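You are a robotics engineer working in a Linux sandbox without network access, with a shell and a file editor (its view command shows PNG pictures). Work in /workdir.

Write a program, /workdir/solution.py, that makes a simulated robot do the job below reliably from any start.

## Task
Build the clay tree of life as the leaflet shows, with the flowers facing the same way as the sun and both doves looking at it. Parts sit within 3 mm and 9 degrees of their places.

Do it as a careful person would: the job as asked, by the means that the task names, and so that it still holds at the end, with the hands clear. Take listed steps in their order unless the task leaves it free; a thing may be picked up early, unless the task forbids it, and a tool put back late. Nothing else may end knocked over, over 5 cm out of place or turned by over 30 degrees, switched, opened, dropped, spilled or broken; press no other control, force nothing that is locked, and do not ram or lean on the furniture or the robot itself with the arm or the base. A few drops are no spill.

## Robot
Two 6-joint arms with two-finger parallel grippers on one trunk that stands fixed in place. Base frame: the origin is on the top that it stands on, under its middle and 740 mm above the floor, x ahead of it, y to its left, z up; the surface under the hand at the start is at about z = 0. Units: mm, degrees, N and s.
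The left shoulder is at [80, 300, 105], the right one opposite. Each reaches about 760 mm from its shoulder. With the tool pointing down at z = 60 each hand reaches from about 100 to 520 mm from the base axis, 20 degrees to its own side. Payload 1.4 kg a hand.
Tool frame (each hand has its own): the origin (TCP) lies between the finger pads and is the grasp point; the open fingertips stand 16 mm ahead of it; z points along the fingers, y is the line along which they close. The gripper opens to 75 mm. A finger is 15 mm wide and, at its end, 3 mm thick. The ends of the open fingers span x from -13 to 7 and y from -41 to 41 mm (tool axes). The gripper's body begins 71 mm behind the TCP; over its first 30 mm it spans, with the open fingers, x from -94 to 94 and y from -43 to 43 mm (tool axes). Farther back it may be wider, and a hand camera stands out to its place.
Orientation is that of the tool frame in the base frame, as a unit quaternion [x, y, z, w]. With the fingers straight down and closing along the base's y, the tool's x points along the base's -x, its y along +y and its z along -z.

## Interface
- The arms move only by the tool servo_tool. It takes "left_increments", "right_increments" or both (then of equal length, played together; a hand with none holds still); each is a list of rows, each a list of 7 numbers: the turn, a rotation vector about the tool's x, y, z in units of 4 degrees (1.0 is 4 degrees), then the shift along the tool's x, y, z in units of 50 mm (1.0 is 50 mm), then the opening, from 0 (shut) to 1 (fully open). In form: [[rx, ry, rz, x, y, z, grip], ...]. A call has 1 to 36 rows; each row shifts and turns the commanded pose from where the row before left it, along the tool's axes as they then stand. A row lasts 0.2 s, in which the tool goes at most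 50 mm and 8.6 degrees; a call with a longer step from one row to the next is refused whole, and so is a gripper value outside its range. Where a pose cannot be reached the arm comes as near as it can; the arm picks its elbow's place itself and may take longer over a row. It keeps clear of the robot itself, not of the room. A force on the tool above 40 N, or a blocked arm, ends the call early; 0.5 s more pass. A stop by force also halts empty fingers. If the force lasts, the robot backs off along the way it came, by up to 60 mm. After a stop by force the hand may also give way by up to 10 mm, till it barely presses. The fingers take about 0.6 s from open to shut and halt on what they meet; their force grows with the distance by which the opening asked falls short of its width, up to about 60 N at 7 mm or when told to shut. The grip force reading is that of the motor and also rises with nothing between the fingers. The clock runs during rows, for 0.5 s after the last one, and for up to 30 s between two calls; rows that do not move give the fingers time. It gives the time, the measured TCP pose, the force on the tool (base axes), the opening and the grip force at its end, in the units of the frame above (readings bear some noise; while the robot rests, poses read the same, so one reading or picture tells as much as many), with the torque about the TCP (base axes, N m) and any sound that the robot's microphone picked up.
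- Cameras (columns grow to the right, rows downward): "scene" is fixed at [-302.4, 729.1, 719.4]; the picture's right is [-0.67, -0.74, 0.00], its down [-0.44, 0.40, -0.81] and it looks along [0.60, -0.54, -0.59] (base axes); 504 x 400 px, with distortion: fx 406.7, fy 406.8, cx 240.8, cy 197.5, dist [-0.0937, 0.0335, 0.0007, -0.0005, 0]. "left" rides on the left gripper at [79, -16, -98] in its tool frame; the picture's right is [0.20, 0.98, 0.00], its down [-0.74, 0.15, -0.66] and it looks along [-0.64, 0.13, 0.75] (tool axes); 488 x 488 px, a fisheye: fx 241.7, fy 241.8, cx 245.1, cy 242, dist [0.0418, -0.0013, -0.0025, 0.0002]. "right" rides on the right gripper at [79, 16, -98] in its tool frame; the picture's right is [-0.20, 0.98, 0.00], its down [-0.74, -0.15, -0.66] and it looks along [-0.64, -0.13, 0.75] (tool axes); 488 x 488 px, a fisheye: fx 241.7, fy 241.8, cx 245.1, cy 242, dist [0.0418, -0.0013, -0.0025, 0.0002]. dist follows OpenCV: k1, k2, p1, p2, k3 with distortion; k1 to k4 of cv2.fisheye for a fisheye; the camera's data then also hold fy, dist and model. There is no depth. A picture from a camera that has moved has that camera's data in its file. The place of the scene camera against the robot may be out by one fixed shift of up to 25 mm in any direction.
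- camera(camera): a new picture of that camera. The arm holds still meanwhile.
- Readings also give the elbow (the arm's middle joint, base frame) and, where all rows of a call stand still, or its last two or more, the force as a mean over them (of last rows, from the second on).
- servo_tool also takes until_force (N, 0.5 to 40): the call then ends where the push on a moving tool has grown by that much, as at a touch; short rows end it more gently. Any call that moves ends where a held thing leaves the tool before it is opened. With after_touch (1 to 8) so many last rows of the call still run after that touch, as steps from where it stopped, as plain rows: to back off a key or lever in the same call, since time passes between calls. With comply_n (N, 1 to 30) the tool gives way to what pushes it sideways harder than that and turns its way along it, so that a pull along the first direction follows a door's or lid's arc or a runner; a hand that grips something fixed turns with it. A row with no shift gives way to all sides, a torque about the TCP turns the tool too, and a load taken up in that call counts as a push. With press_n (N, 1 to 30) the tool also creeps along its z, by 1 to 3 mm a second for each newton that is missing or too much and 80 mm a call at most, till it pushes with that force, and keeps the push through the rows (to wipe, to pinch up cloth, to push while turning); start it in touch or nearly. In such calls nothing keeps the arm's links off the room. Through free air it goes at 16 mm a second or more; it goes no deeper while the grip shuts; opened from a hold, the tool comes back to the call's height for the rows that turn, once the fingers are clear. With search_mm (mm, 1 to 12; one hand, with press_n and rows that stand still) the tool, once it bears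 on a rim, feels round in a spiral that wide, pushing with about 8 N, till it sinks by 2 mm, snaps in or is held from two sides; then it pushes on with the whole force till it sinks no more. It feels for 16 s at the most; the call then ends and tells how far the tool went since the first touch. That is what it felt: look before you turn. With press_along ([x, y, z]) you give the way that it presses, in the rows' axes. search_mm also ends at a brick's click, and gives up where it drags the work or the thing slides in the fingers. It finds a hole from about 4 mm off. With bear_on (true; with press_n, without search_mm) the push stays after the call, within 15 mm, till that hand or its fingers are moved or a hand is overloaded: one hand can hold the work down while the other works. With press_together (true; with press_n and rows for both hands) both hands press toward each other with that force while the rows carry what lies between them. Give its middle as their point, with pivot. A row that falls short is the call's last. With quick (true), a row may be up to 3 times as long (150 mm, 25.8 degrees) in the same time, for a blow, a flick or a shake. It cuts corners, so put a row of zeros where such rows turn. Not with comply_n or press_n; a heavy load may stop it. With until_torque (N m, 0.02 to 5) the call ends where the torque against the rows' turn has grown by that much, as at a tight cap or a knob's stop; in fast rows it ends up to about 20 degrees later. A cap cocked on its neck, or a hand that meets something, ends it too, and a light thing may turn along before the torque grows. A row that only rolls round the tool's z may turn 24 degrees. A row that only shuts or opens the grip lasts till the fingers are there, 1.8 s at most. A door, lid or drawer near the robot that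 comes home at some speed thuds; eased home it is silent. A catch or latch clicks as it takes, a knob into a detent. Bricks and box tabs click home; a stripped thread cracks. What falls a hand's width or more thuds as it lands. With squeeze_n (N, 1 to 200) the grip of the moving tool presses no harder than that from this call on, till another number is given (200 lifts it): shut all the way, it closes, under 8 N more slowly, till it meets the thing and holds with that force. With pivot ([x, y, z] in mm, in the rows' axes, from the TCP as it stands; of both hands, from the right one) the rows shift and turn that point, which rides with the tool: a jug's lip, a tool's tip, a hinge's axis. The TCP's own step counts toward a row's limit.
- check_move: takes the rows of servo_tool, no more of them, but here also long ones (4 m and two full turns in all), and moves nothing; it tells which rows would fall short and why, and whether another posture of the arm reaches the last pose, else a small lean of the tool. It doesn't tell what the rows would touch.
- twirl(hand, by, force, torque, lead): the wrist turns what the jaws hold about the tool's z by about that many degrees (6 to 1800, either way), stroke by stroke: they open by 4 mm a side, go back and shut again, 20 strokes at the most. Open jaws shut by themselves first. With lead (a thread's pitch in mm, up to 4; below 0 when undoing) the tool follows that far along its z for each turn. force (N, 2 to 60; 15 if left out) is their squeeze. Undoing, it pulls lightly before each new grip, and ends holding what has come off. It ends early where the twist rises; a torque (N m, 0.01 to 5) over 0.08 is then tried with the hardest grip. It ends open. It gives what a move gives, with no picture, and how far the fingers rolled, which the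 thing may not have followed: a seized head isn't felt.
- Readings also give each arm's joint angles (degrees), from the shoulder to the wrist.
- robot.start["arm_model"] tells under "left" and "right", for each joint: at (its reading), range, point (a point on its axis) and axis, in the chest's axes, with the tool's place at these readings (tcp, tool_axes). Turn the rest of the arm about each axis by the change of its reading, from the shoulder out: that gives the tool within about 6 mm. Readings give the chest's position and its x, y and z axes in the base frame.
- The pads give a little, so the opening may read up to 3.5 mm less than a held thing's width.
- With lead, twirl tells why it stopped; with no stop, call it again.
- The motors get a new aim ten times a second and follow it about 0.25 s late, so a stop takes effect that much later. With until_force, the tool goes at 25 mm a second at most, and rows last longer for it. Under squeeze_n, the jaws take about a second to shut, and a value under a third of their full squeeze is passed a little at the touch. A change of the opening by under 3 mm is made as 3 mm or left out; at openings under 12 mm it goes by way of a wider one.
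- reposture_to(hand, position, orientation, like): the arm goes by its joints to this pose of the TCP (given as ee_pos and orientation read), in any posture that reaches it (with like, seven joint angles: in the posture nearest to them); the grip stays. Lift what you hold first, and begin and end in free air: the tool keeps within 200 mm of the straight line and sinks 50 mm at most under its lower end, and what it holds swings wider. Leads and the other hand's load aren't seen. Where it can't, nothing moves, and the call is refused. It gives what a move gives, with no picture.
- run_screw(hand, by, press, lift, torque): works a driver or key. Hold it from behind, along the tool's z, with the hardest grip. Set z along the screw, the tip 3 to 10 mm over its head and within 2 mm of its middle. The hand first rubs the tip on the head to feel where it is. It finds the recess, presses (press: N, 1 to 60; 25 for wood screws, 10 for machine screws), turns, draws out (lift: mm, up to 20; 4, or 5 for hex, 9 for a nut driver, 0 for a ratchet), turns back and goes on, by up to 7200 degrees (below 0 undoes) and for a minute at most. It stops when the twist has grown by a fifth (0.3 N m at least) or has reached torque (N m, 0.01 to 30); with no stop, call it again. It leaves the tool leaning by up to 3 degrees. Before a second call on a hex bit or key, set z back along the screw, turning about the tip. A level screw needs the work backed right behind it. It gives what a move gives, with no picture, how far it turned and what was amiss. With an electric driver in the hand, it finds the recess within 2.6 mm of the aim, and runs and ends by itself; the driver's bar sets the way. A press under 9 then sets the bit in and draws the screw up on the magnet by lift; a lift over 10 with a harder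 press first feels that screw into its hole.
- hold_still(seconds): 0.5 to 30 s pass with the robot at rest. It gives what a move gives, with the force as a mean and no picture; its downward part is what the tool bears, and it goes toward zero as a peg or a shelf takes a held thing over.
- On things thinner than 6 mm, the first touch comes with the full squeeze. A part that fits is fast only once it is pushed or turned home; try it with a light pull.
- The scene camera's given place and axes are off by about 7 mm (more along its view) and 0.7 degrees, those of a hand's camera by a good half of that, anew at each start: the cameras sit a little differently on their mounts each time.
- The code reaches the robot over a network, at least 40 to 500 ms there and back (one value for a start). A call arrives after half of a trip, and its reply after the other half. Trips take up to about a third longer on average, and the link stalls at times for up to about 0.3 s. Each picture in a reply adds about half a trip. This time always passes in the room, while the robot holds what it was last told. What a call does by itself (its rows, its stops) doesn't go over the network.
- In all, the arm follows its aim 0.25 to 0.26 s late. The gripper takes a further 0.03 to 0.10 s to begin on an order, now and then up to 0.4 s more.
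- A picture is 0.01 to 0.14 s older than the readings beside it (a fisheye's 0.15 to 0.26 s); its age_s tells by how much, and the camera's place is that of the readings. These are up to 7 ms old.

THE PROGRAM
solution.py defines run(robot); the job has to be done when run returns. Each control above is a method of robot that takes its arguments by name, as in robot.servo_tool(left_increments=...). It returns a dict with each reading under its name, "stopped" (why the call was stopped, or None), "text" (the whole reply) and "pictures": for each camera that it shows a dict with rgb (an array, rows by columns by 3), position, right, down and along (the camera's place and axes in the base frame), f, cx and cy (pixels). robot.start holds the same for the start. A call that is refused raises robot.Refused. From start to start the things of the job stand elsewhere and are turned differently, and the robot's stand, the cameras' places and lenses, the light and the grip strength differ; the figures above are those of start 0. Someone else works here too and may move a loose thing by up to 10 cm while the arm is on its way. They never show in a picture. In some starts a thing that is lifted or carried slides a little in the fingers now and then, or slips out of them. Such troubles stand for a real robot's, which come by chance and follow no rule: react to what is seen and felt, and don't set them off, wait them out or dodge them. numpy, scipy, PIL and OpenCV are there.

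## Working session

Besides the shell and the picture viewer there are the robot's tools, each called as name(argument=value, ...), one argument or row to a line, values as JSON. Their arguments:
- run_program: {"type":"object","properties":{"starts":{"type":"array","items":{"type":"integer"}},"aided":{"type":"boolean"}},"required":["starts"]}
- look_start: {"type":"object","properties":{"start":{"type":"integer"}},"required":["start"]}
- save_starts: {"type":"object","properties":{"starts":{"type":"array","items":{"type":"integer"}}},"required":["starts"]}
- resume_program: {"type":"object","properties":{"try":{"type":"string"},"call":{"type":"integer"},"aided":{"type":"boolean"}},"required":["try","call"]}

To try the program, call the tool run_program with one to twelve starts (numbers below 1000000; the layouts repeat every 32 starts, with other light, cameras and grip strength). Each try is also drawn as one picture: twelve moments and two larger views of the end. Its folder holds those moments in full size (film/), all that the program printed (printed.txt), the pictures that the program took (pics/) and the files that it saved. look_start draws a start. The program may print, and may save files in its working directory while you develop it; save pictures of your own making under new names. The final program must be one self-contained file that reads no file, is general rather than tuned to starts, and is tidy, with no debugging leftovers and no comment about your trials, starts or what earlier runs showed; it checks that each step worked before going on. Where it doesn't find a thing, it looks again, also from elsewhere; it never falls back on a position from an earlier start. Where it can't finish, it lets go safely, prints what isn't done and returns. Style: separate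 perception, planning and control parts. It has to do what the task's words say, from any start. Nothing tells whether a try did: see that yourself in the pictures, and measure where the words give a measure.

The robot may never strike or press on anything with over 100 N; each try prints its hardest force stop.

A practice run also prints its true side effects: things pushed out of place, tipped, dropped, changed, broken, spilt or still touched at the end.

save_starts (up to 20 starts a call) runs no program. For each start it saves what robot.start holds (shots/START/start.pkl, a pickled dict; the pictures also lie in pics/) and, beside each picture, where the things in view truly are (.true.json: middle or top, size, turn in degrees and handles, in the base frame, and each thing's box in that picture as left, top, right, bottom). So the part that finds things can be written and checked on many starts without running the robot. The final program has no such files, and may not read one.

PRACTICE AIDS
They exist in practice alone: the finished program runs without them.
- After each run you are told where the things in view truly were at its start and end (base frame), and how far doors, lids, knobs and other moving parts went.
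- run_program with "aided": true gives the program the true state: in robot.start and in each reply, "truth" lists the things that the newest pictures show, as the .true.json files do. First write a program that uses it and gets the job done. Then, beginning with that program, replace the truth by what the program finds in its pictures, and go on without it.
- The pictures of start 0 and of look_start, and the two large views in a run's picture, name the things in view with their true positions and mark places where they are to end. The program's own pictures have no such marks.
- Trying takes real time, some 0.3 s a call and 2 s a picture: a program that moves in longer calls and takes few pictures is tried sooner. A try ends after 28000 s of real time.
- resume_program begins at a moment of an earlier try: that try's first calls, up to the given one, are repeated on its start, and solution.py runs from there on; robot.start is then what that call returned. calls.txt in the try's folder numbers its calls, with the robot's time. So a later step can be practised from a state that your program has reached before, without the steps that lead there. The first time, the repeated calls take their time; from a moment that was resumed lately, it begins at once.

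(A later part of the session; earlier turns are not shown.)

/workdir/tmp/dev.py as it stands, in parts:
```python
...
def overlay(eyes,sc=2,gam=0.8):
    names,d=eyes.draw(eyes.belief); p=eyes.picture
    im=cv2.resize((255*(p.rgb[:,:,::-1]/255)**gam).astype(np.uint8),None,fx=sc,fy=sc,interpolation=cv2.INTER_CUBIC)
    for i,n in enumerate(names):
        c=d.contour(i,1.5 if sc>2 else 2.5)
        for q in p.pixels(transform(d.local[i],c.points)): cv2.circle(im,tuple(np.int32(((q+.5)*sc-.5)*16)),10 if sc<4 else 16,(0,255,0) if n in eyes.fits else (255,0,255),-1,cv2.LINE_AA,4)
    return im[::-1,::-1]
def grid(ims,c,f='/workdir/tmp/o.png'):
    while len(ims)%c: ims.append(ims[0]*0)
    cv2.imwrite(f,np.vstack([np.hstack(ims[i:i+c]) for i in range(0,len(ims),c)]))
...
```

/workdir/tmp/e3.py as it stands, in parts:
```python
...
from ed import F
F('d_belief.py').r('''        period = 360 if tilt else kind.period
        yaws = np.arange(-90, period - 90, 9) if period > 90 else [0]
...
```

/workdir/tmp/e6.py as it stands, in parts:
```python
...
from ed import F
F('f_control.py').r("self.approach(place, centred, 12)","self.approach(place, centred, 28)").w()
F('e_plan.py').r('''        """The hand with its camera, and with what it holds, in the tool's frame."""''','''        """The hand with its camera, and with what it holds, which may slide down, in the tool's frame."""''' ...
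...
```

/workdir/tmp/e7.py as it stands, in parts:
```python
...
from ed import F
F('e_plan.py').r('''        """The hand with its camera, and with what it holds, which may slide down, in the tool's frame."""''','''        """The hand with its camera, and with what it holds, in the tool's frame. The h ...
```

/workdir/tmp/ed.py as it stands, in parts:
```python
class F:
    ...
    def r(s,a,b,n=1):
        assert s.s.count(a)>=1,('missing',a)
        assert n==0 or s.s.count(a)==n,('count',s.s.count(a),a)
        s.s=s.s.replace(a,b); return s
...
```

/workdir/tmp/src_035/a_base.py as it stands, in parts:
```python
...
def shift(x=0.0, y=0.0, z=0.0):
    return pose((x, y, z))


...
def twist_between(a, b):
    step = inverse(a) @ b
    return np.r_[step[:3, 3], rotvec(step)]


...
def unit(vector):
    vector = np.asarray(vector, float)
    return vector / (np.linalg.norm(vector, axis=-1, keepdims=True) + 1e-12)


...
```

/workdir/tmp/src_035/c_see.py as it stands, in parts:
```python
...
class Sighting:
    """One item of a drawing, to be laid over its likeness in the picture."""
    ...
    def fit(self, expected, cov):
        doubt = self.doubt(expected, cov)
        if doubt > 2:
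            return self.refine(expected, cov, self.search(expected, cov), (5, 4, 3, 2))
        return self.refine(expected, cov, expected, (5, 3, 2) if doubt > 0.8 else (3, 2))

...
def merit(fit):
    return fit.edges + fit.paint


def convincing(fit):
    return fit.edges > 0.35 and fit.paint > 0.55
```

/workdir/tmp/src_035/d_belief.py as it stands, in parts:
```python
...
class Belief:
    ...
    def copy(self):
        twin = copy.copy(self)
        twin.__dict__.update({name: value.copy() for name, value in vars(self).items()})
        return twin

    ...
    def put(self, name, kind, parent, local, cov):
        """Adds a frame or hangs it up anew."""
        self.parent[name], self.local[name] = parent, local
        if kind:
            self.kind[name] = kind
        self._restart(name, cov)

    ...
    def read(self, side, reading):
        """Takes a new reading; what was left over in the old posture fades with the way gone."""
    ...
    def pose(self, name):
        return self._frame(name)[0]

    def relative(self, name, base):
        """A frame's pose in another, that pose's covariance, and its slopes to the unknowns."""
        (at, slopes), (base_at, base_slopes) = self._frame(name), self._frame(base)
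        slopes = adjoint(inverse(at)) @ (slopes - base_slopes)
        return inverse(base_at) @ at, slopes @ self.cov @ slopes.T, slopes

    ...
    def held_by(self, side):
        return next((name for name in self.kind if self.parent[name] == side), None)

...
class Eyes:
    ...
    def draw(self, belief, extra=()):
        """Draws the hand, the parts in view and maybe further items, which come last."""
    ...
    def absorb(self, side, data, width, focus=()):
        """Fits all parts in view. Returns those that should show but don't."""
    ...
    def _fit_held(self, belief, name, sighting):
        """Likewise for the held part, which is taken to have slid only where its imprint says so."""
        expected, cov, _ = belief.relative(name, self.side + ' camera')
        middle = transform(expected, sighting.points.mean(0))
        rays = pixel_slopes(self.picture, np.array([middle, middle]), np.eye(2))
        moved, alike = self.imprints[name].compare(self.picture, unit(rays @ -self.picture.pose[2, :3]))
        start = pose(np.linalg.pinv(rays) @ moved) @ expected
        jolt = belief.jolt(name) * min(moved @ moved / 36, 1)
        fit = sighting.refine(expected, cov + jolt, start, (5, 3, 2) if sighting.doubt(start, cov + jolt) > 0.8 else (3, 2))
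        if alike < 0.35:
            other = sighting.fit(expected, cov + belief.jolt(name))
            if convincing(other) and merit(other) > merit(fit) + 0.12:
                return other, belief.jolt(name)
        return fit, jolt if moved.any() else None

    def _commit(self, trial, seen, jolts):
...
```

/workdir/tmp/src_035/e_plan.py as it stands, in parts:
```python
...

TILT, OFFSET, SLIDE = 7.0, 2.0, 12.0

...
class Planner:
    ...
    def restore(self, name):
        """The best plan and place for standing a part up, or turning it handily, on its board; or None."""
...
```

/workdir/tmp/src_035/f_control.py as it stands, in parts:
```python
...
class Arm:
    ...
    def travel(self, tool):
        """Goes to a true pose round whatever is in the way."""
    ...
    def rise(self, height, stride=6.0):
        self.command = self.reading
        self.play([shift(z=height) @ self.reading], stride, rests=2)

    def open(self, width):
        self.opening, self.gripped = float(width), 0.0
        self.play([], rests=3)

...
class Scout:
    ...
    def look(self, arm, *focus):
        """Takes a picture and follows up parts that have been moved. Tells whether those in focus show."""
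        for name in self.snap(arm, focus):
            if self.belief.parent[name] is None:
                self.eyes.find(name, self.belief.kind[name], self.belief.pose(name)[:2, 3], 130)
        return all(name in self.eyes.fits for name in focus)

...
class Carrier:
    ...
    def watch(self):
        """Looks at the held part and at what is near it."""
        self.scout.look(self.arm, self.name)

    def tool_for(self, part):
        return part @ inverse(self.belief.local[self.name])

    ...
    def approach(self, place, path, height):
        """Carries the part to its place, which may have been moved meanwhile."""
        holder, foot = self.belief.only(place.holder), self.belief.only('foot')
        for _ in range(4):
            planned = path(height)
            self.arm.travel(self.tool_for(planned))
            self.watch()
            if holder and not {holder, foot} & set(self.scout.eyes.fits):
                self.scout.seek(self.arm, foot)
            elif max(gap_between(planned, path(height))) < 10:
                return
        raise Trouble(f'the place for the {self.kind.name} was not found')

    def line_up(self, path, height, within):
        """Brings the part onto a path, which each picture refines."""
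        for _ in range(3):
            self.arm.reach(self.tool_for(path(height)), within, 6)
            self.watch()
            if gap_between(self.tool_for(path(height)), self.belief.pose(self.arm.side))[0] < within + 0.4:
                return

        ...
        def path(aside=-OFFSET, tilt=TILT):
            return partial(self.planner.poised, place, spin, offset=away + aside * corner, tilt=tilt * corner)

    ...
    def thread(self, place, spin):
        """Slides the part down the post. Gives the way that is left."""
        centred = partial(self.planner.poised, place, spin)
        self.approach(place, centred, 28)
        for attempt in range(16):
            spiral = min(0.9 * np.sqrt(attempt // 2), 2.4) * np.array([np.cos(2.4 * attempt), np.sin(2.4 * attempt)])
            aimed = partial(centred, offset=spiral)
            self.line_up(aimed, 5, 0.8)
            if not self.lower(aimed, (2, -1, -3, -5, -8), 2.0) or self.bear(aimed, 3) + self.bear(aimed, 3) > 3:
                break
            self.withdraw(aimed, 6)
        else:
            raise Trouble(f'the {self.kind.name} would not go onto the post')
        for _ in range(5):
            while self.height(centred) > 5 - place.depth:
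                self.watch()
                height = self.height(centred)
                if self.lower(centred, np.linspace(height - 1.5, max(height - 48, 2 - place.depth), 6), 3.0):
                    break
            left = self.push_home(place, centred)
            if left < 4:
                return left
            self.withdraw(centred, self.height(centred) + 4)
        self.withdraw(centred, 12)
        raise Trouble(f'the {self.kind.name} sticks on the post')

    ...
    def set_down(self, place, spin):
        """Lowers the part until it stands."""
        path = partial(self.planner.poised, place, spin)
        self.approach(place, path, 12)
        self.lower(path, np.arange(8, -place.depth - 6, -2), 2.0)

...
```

```bash
cd /workdir && awk '$1>=700 && $1<=750' runs/035_start60/log.txt | cut -c1-260; cat tmp/z2.py
```

```text
700 look 159 l fo1:79/78 be1:91/97  
700 PLACED bead 1 [-0.1 -0.1  0.4] [ -0.4  -1.3 -30. ] holder [-0.1  0.1  8.3] 
700 FILL crown [  0.    0.  150.2] time 1722.8
700 PLAN crown 1 left [ 0.  0. 56.] yaw 90 pitch 25 spin -180 score -1.31
700 pick
703    l 74 122.5,441.2,108.2 lag 2.3,-0.2,-0.4 F 1,1,2 w 25.5 
704 look 160 l cr1:85/94  
705    l 1 125.1,441.4,87.4 lag -0.4,-0.1,0.6 F -0,-0,1 w 25.5 
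706 look 161 l cr1:87/95  
707    l 1 124.4,440.8,68.0 lag 0.5,0.5,0.1 F 1,-0,1 w 25.5 
708 look 162 l cr1:80/94  
709    l 0 125.0,441.1,67.6 lag 0.3,-0.0,0.1 F 1,-1,2 w 10.6 
710 look 163 l cr1:85/92  
711    l 1 125.3,440.4,98.8 lag -0.2,0.7,0.8 F 0,-1,-3 w 10.2 
712 NOTE jolt [  2 -28] 0.40 crown 1 0.0,0.0,0.0,0.0,0.0,0.0
712 look 164 l  inhand 21.3,0.0,54.6 
712 thread
712 approach
714    l 66 193.6,79.6,254.4 lag -13.2,-8.8,2.8 F 3,4,-2 w 10.2 tip 17.3,9.4,25.9 lean -3.8,-2.6 yaw 0.9 
715 NOTE jolt [  1 -22] 0.34 crown 1 -1.8,-0.3,-26.1,-1.2,1.5,0.1
715 look 165 l absent ['blue flower 2', 'apple 1'] cr1:88/95 fo1:78/73 tip 21.0,13.6,0.1 lean -5.2,-4.2 yaw 1.1 inhand 32.8,1.8,78.1 sd 1.5 
715 line_up
716    l lag -4.7,-5.1,1.4 F 3,4,-4 w 10.2 tip 7.6,5.2,3.6 lean -1.7,-0.8 yaw 0.4 
717    l lag 0.8,-1.7,0.6 F 4,4,0 w 10.2 tip -1.0,1.7,4.6 lean 0.2,-0.1 yaw -0.2 
718    l lag 15.5,10.9,-3.3 F 0,1,-2 w 10.2 tip -24.2,-13.2,9.0 lean 5.4,2.5 yaw -1.3 
719    l lag 2.5,2.3,0.0 F 1,-1,-1 w 10.2 tip -3.4,-2.6,5.0 lean 0.6,0.3 yaw 0.4 
720 NOTE jolt [0 0] 0.85 foot 1 -12.9,0.7,-0.1,0.2,-0.1,5.9
720 look 166 l absent ['blue flower 1'] cr1:80/88 fo1:83/73 tip 9.7,-3.6,5.0 lean 0.5,0.3 yaw -5.5 inhand 32.6,2.1,78.4 sd 1.0 
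721    l lag -0.3,-0.3,0.8 F 0,0,0 w 10.2 tip 0.1,0.0,4.1 lean 0.0,0.1 yaw -0.7 
722    l lag -0.7,0.7,-1.1 F 1,0,-3 w 10.2 tip 0.5,-1.4,6.0 lean 0.0,0.3 yaw 0.0 
723    l lag -0.4,0.6,-1.0 F 1,0,-0 w 10.2 tip 0.4,-1.0,5.9 lean -0.1,0.2 yaw 0.2 
724    l lag 0.4,-0.0,0.8 F 0,0,-1 w 10.2 tip -0.4,0.3,4.2 lean 0.1,-0.2 yaw 0.2 
725 look 167 l absent ['bead 1'] cr1:86/92 fo1:85/76 tip 0.3,0.5,4.1 lean 0.1,-0.2 yaw 0.2 inhand 32.7,2.1,78.5 sd 0.9 
725 lower
726    l lag 0.3,-1.1,0.9 F 1,-1,1 w 10.2 tip -0.2,1.7,1.3 lean 0.0,-0.4 yaw 0.2 
727    l lag 0.3,-0.2,0.3 F 1,-1,0 w 10.2 tip -0.0,0.5,-1.3 lean -0.1,-0.2 yaw 0.1 
728    l lag 0.0,0.5,0.0 F 1,-1,0 w 10.2 tip 0.2,-0.4,-3.0 lean -0.2,-0.1 yaw 0.1 
729    l lag -0.2,0.5,-0.5 F 1,-1,-0 w 10.2 tip 0.4,-0.4,-4.5 lean -0.2,-0.1 yaw 0.1 
730    l lag -0.2,0.4,-0.5 F 1,-2,0 w 10.2 tip 0.5,-0.5,-7.6 lean -0.2,-0.0 yaw 0.1 
731 look 168 l absent ['bead 1'] cr1:87/89 fo1:83/76 tip 0.1,0.0,-7.6 lean -0.1,-0.1 yaw 0.2 inhand 32.6,2.0,78.6 sd 0.8 
731 lower
732    l lag -0.1,-0.2,-0.1 F 1,-1,-0 w 10.2 tip 0.4,0.5,-8.9 lean -0.1,-0.3 yaw 0.3 
733    l lag -0.2,-0.5,0.6 F 0,0,0 w 10.2 tip 0.4,0.0,-11.5 lean -0.1,0.2 yaw -0.0 
734    l lag -0.5,-0.7,0.3 F -1,-1,0 w 10.2 tip 0.7,0.1,-13.0 lean -0.1,0.2 yaw -0.0 
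735    l lag 0.1,-0.4,-0.4 F 1,-2,1 w 10.2 tip 0.3,-0.2,-14.1 lean -0.2,0.4 yaw -0.1 
736    l lag 0.3,-0.7,-0.4 F 1,-1,-0 w 10.2 tip 0.2,0.1,-15.8 lean -0.2,0.4 yaw -0.1 
737    l lag 0.6,-0.0,-0.8 F -0,-1,-0 w 10.2 tip 0.0,-0.3,-17.2 lean -0.3,0.3 yaw -0.2 
737 push_home
738    l lag -1.8,4.3,-3.0 F -0,-0,-2 w 10.2 tip -0.1,0.6,-18.4 lean -0.0,-0.1 yaw -0.2 
739    l lag -1.6,4.7,-3.1 F 2,-1,2 w 10.2 tip -0.3,0.3,-19.7 lean -0.0,-0.1 yaw -0.3 
740    l lag -2.1,4.0,-4.3 F -0,-2,4 w 10.2 tip 0.2,0.6,-19.8 lean 0.0,0.1 yaw -0.2 
741    l lag -2.1,6.6,-6.2 F -0,0,7 w 10.2 tip -0.5,0.5,-20.2 lean -0.1,0.2 yaw -0.2 
742    l lag -0.6,0.2,-1.2 F -0,-0,0 w 10.2 tip 0.6,0.1,-19.6 lean -0.2,0.1 yaw -0.3 
743 look 169 l absent ['bead 1'] cr1:85/91 fo1:82/78 tip 0.5,-0.2,-19.7 lean -0.1,0.1 yaw -0.3 inhand 32.7,1.9,78.6 sd 0.7 
743 LEFT 0.4 origin 0.5,-0.2,0.1
743 release
744    l 0 168.0,69.7,235.3 lag -0.5,0.3,-1.3 F -0,0,0 w 26.2 tip 0.4,-0.2,-19.6 lean -0.1,0.1 yaw -0.3 
745    l 1 168.6,67.2,265.5 lag -0.6,2.0,-0.6 F 0,1,-2 w 26.2 
746 look 170 l absent ['bead 1'] cr1:92/92 fo1:84/75  
746 PLACED crown 1 [ 0.  -0.1 -0.1] [-0.3  0.1 -0.3] holder [ 0.2 -0.1 14. ] 
746 FILL dove [ 0.  54.2 32.9] time 1830.8
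746 PLAN dove 1 right [ 0 -1 19] yaw 90 pitch 35 spin 0 score -1.51
748    l 47 337.4,493.5,200.9 lag 1.4,1.2,-1.0 F 1,1,1 w 26.2 
748 pick
750    r 19 397.8,-264.3,85.3 lag -1.9,3.9,0.3 F 1,0,0 w 26.1 
exec(open('tmp/dev.py').read())
run=sys.argv[1]; ims=[]; raws=[]
for i in eval(sys.argv[2]):
    B,E,side,data,w,f=restore(run,i); E.absorb(side,data,w,f); n=B.held_by(side) or (f[0] if f else None)
    if len(sys.argv)>4: n=sys.argv[4]
    r=int(sys.argv[3]); pt=transform(B.pose(n),(0,0,8)); print(i,n,B.local[n][:3,3],E.fits[n][3:] if n in E.fits else None)
    ims.append(zoom(E,pt,r,240//r)); raws.append(zoom(E,pt,r,240//r,True))
grid(raws+ims,len(ims))
```

```bash
cd /workdir && python -c "
import cv2,numpy as np
ims=[cv2.resize(cv2.imread(f'runs/035_start60/looks/{i}.jpg'),(700,700)) for i in (105,106,163,164)]
cv2.imwrite('tmp/o.png',np.vstack([np.hstack(ims[:2]),np.hstack(ims[2:])]))"
```

```text
(no output)
```

View /workdir/tmp/o.png

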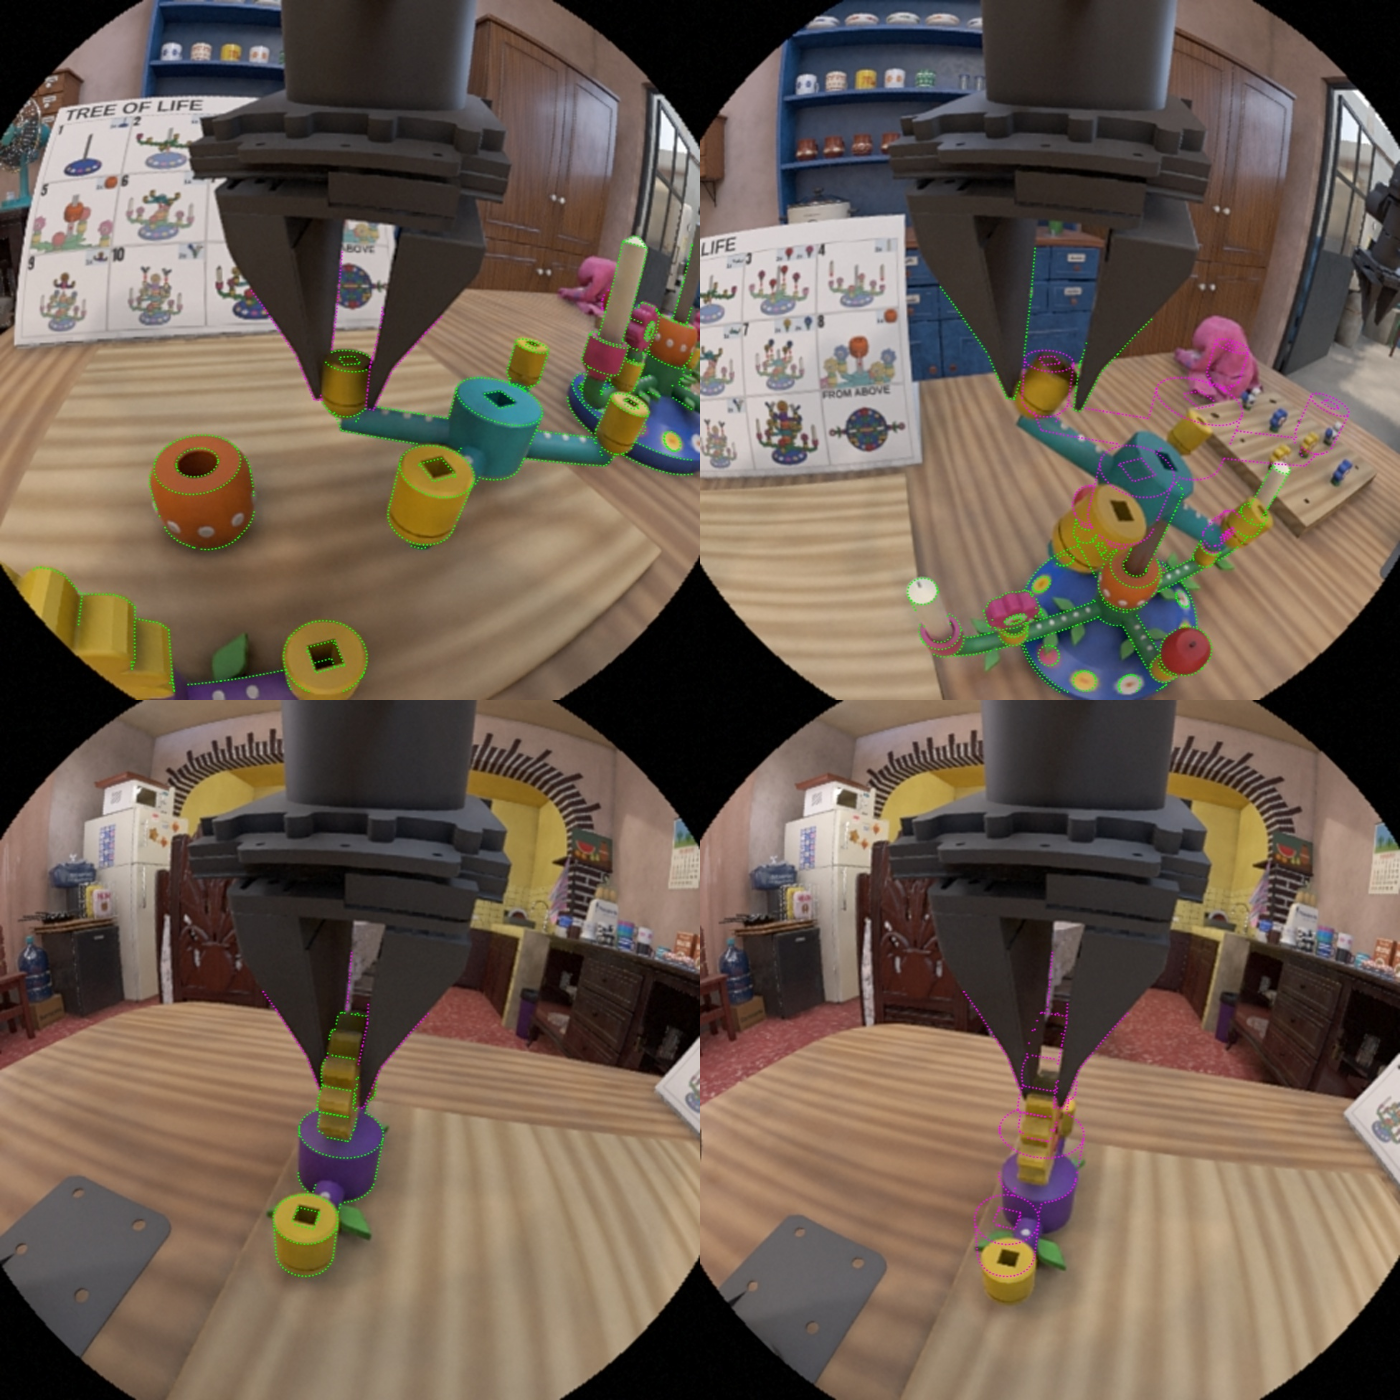

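```bash
cd /workdir && cat > tmp/c1.py <<'E'
import glob,re,collections,sys
C=collections.Counter(); ex=[]
for f in sorted(sum([glob.glob(f'runs/{r}_start*/log.txt') for r in sys.argv[1:]],[])):
    kind=None; last=None
    for l in open(f):
        w=l.split()
        if len(w)<2: continue
        if w[1]=='PLAN':
            n=l.split('PLAN ')[1].split(' left')[0].split(' right')[0]; sh=''.join(x[:2] for x in n.split()); kind=n[:-2]
        if w[1] in('pick','approach','line_up','lower','push_home','feel_rim','release'): last=w[1]
        if w[1]=='look' and 'inhand' in l:
            seen=(sh+':') in l; ab="'"+n+"'" in l
            C[kind,'seen' if seen else 'absent' if ab else 'unfit']+=1
            if not seen and kind in('bead','crown','teal bough','green bough') or ab: ex.append((f[5:16],last,l[:150].strip()))
for k in sorted(C): print(k,C[k])
for e in ex: print(*e)
E
python tmp/c1.py 026 035
```

```text
('apple', 'seen') 200
('bead', 'seen') 293
('blue flower', 'seen') 206
('candle', 'absent') 2
('candle', 'seen') 214
('candle', 'unfit') 9
('crown', 'seen') 126
('crown', 'unfit') 1
('dove', 'absent') 13
('dove', 'seen') 182
('dove', 'unfit') 12
('green bough', 'seen') 172
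('pink flower', 'seen') 221
('teal bough', 'absent') 2
('teal bough', 'seen') 145
('yellow flower', 'seen') 200
026_start40 push_home 720 look 168 r absent ['dove 2', 'bead 2'] cr1:76/96 tip 0.3,-0.4,-13.3 lean -0.4,-2.1 yaw -0.0 inhand 9.2,-0.1,21.7 sd 0.8
026_start41 push_home 282 look 68 r absent ['candle 1'] grbo1:83/91 tip -0.3,-0.4,-14.8 lean -0.4,-1.6 yaw 15.4 inhand 34.0,-0.2,47.8 sd 1.1
026_start41 line_up 723 look 180 r absent ['dove 2'] cr1:82/95 tip 1.7,-0.3,2.2 lean -5.0,-4.2 yaw -0.2 inhand 9.8,-0.1,22.3 sd 0.9
026_start41 push_home 742 look 182 r absent ['dove 2', 'bead 2'] cr1:77/93 tip 0.2,-0.1,-13.8 lean -0.2,-1.7 yaw 0.2 inhand 9.8,-0.1,22.5 sd 0.8
026_start42 push_home 711 look 169 r absent ['dove 2', 'bead 2'] cr1:83/96 tip 0.1,0.4,-14.2 lean -0.1,-2.1 yaw -0.1 inhand 9.5,-0.2,22.9 sd 0.8
026_start43 push_home 271 look 66 r absent ['candle 1'] grbo1:85/90 tip -0.0,-0.2,-14.9 lean -0.6,-1.8 yaw 15.1 inhand 33.9,-0.2,48.5 sd 1.1
026_start44 push_home 709 look 172 r absent ['dove 2', 'bead 1'] cr1:84/95 tip -0.2,0.4,-13.9 lean -0.3,-0.5 yaw 0.2 inhand 9.5,-0.2,22.4 sd 0.8
026_start45 push_home 731 look 171 r absent ['dove 1', 'bead 2', 'apple 1', 'blue flower 1'] cr1:81/97 tip 0.1,0.2,-13.9 lean -0.3,-2.6 yaw -0.3 inhand 9.6,-0.0,23.0 sd 0.8
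026_start46 push_home 680 look 164 r absent ['dove 1', 'bead 2', 'apple 1'] cr1:80/94 tip 0.2,-0.2,-13.4 lean -0.2,-2.2 yaw 0.1 inhand 10.4,-0.0,22.9 sd 0.8
026_start50 push_home 697 look 173 r absent ['dove 2', 'bead 2', 'foot 1'] cr1:77/95 tip 0.1,-0.5,-13.7 lean -0.5,-2.4 yaw -0.4 inhand 9.9,-0.1,21.9 sd 0.8
035_start55 push_home 688 look 165 r absent ['dove 2'] cr1:82/98 tip -0.4,-0.1,-13.7 lean -0.5,-2.5 yaw -0.1 inhand 9.9,-0.1,22.0 sd 0.8
035_start59 push_home 736 look 170 r absent ['dove 1', 'bead 2'] cr1:82/95 tip 0.2,-0.2,-13.6 lean -0.2,-1.7 yaw -0.1 inhand 10.1,-0.1,22.9 sd 0.8
035_start60 approach 461 look 106 l absent ['teal bough 1', 'pink flower 1', 'apple 1'] fo1:63/71 tip -4.4,7.7,28.9 lean 1.0,-1.6 yaw -0.7 inhand 9.6,-60.7,31.0 sd 0.7
035_start60 line_up 466 look 107 l absent ['teal bough 1', 'pink flower 1', 'apple 1'] fo1:65/80 tip 12.3,9.8,4.5 lean -0.2,-0.5 yaw -3.2 inhand 9.6,-60.7,31.0 sd 2.0
035_start60 pick 712 look 164 l  inhand 21.3,0.0,54.6
035_start60 push_home 784 look 178 r absent ['dove 1', 'bead 1'] cr1:81/95 tip -0.0,0.0,-13.2 lean -0.4,-1.7 yaw -0.6 inhand 8.4,-0.1,23.4 sd 0.8
035_start61 push_home 715 look 172 r absent ['dove 2', 'bead 2', 'foot 1', 'apple 1'] cr1:81/95 tip -0.2,0.6,-13.7 lean -0.2,-2.6 yaw 0.1 inhand 9.9,-0.1,23.0 sd 0.8
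035_start62 push_home 925 look 197 r absent ['dove 1', 'bead 2'] cr1:82/97 tip -0.1,-0.2,-13.6 lean -0.4,-0.9 yaw -1.0 inhand 9.7,-0.0,22.0 sd 0.8
```

```bash
cd /workdir && cat > tmp/e1.py <<'E'
import sys; sys.path.insert(0,'/workdir/tmp')
from ed import F
F('d_belief.py').r('''        if alike < 0.35:
            other = sighting.fit(expected, cov + belief.jolt(name))
            if convincing(other) and merit(other) > merit(fit) + 0.12:
                return other, belief.jolt(name)
        return fit, jolt if moved.any() else None
''','''        if alike < 0.35 or (moved.any() and not convincing(fit)):
            others = [other for other in self._trace(belief, name) if convincing(other[0])]
            other = max(others, key=lambda other: merit(other[0]), default=None)
            if other and merit(other[0]) > merit(fit) + 0.12:
                return other
        return fit, jolt if moved.any() else None

    def _trace(self, belief, name):
        """Fits the held part all along the way that it may have slid. Gives each fit with its jolt."""
        local, jolt = belief.local[name], belief.jolt(name)
        down = -unit(belief.pose(self.side)[2, :3] * (1, 0, 1))
        for drop in range(0, 1 if belief.kind[name].stem else 41, 8):
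            trial, lower = belief.copy(), shift(*drop * down) @ local
            trial.put(name, None, self.side, lower, jolt + belief.relative(name, self.side)[1])
            names, drawing = self.draw(trial)
            sighting, step = Sighting(drawing, names.index(name)), twist_between(local, lower)
            if sighting.usable:
                yield sighting.fit(*trial.relative(name, self.side + ' camera')[:2]), jolt + np.outer(step, step)
''').w()
F('e_plan.py').r('TILT, OFFSET, SLIDE = 7.0, 2.0, 12.0','TILT, OFFSET, SLIDE = 7.0, 2.0, 28.0').w()
F('f_control.py').r('''        """Looks at the held part and at what is near it."""
        self.scout.look(self.arm, self.name)
''','''        """Looks at the held part and at what is near it. Tells whether the part shows."""
        return self.scout.look(self.arm, self.name)
''').r('''        """Carries the part to its place, which may have been moved meanwhile."""''','''        """Carries the part to its place, which may have been moved meanwhile.

        A heavy part that doesn't show there may have slid and caught on something, so it is lifted free.
        """''').r('''            self.arm.travel(self.tool_for(planned))
            self.watch()
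''','''            self.arm.travel(self.tool_for(planned))
            if not (self.watch() or self.kind.stem):
                self.arm.rise(30)
                self.watch()
''').r('self.approach(place, centred, 28)','self.approach(place, centred, SLIDE + 17)').r('''        self.approach(place, path, 12)
''','''        self.approach(place, path, SLIDE + 12)
        self.line_up(path, 12, 2.0)
''').w()
E
python tmp/e1.py && cat > tmp/t20.py <<'E'
exec(open('tmp/dev.py').read())
ims=[]
for run,i in (('035_start60',164),('035_start60',165),('035_start60',106),('035_start60',107),('035_start60',108),('035_start60',178)):
    B,E,side,data,w,f=restore(run,i); n=B.held_by(side); a=B.local[n].copy(); t=time.time()
    ab=E.absorb(side,data,w,f)
    print(i,n,ab,twist_between(a,B.local[n])*[1,1,1,57,57,57],E.fits[n][3:] if n in E.fits else None,'%.1fs'%(time.time()-t))
    ims.append(cv2.resize(overlay(E),(600,600)))
grid(ims,3)
E
python tmp/t20.py; awk '$1>=170 && $1<=300' runs/035_start62/log.txt | grep -v "lag" | cut -c1-200
```

```text
164 crown 1 [] [  1.37   1.23 -26.28  -0.41  -0.9   -0.44] (np.float64(0.8774095171087686), np.float64(0.8833333333333333)) 1.2s
165 crown 1 ['blue flower 2', 'apple 1'] [ -1.87   0.06 -26.4   -1.22   1.52   0.07] (np.float64(0.8909618817548544), np.float64(0.95)) 1.4s
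106 teal bough 1 ['teal bough 1', 'pink flower 1', 'apple 1'] [-0.02  0.02 -0.01  0.01  0.   -0.02] None 1.6s
107 teal bough 1 ['teal bough 1', 'pink flower 1', 'apple 1'] [ 0.    0.01 -0.01  0.   -0.01 -0.01] None 1.7s
108 teal bough 1 ['candle 1', 'apple 1'] [-7.02  4.35 -2.74  3.91  6.52 -4.2 ] (np.float64(0.7849674794777068), np.float64(0.8791666666666667)) 2.1s
178 dove 1 ['dove 1', 'bead 1'] [-0.  0.  0.  0.  0. -0.] None 1.1s
170 look 45 r grbo1:89/94 ap2:82/95  
170 PLACED apple 2 [0.1 0.1 0.4] [-0.3  0.1  0.3] holder [ 0.1 -0.2 -1.6] 
170 FILL pink flower [ 0.  80.1 32.9] time 403.5
170 PLAN pink flower 2 left [ 0  0 23] yaw -90 pitch 25 spin 0 score -0.74
172 pick
175 look 46 l pifl2:66/86  
178 look 47 l pifl2:70/85  
180 look 48 l pifl2:63/84  
182 NOTE jolt [0 0] 0.82 pink flower 2 -0.1,-2.7,-0.0,-0.1,-0.1,-1.0
182 look 49 l yefl2:70/88 pifl2:67/74 ca2:93/100 blfl1:65/80 yefl1:74/87 do1:71/76 pifl1:77/83 blfl2:92/89 ca1:50/98  
184 look 50 l absent ['dove 2'] pifl2:75/86 inhand 5.6,0.1,25.5 
184 plug
184 approach
186 look 51 l pifl2:76/84 grbo1:82/89 tip 0.4,-2.3,26.7 lean -5.5,5.2 yaw 0.3 inhand 5.6,0.1,25.5 sd 0.9 
186 dip
186 line_up
189 look 52 l pifl2:63/80 grbo1:81/92 tip 1.6,-1.2,4.5 lean -4.8,4.8 yaw 0.0 inhand 5.7,0.1,25.4 sd 0.9 
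189 lower
202 push_home
209 look 53 l pifl2:48/74 grbo1:85/88 tip 0.5,-1.2,-2.0 lean -0.0,-0.5 yaw -1.5 inhand 5.7,0.1,25.3 sd 0.9 
209 LEFT 12.5 origin 0.5,-1.4,11.7
210 feel_rim
210 line_up
213 look 54 l pifl2:60/83 grbo1:83/89 tip -5.8,0.4,7.6 lean 0.3,0.8 yaw 0.2 inhand 5.7,0.1,25.3 sd 0.9 
215 look 55 l pifl2:61/81 grbo1:85/86 tip -5.1,-0.2,7.3 lean 0.2,0.2 yaw 0.0 inhand 5.7,0.1,25.2 sd 0.8 
215 lower
220 look 56 l pifl2:64/78 grbo1:84/90 tip -4.8,-0.7,4.2 lean -0.1,-0.2 yaw 0.2 inhand 6.2,-0.0,24.6 sd 2.2 
220 NOTE touch tip -4.8,-0.7,4.2 lean -0.1,-0.2 yaw 0.2 inhand 6.2,-0.0,24.6 sd 2.2
220 touched tip -4.7,-1.1,0.0 lean -0.1,-0.3 yaw 0.2 inhand 7.5,0.0,28.6 sd 2.9
221 dip
221 line_up
224 look 57 l pifl2:57/92 grbo1:83/92 tip 1.9,-3.2,5.6 lean -4.9,-3.2 yaw -0.3 inhand 3.8,0.5,30.1 sd 1.5 
226 look 58 l pifl2:62/97 grbo1:83/91 tip 1.3,2.1,5.2 lean -4.8,-4.4 yaw 0.0 inhand 3.6,0.6,30.3 sd 1.2 
226 lower
237 push_home
242 look 59 l pifl2:52/88 grbo1:84/91 tip -3.7,-0.8,-3.8 lean 0.8,-1.1 yaw 0.6 inhand 3.2,0.6,30.4 sd 1.1 
242 LEFT 10.3 origin -3.5,-1.1,9.9
243 dip
243 line_up
245 look 60 l pifl2:50/85 grbo1:83/87 tip -1.9,-3.2,4.5 lean 4.7,6.7 yaw 0.1 inhand 3.0,0.6,30.5 sd 1.0 
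248 look 61 l pifl2:53/85 grbo1:84/89 tip -0.7,-3.2,5.0 lean 5.2,5.0 yaw 0.3 inhand 2.9,0.6,30.5 sd 1.0 
248 lower
255 push_home
262 look 62 l pifl2:37/75 grbo1:82/91 tip 0.8,-6.0,-7.5 lean 0.0,0.8 yaw 0.3 inhand 2.8,0.6,30.5 sd 0.9 
262 LEFT 9.9 origin 0.9,-5.8,6.2
263 dip
263 line_up
265 look 63 l pifl2:58/95 grbo1:86/90 tip -0.3,5.2,5.2 lean 4.8,-4.9 yaw -0.2 inhand 2.7,0.6,30.5 sd 0.9 
267 look 64 l pifl2:52/96 grbo1:88/91 tip -2.4,3.2,5.4 lean 4.8,-4.8 yaw -0.4 inhand 2.7,0.6,30.5 sd 0.9 
267 lower
274 push_home
287 look 65 l pifl2:43/88 grbo1:83/87 tip -0.3,7.8,-17.4 lean -0.2,-2.8 yaw -0.9 inhand 2.6,0.6,30.6 sd 0.8 
287 LEFT inf origin -0.3,7.2,-3.7
288 feel_rim
288 line_up
292 look 66 l pifl2:51/88 grbo1:85/90 tip 3.1,2.0,4.9 lean 0.4,1.7 yaw -0.6 inhand 2.5,0.6,30.6 sd 0.8 
294 look 67 l pifl2:67/95 grbo1:87/87 tip 5.8,0.6,8.2 lean -0.3,0.4 yaw 0.2 inhand 2.5,0.6,30.6 sd 0.8 
294 lower
```

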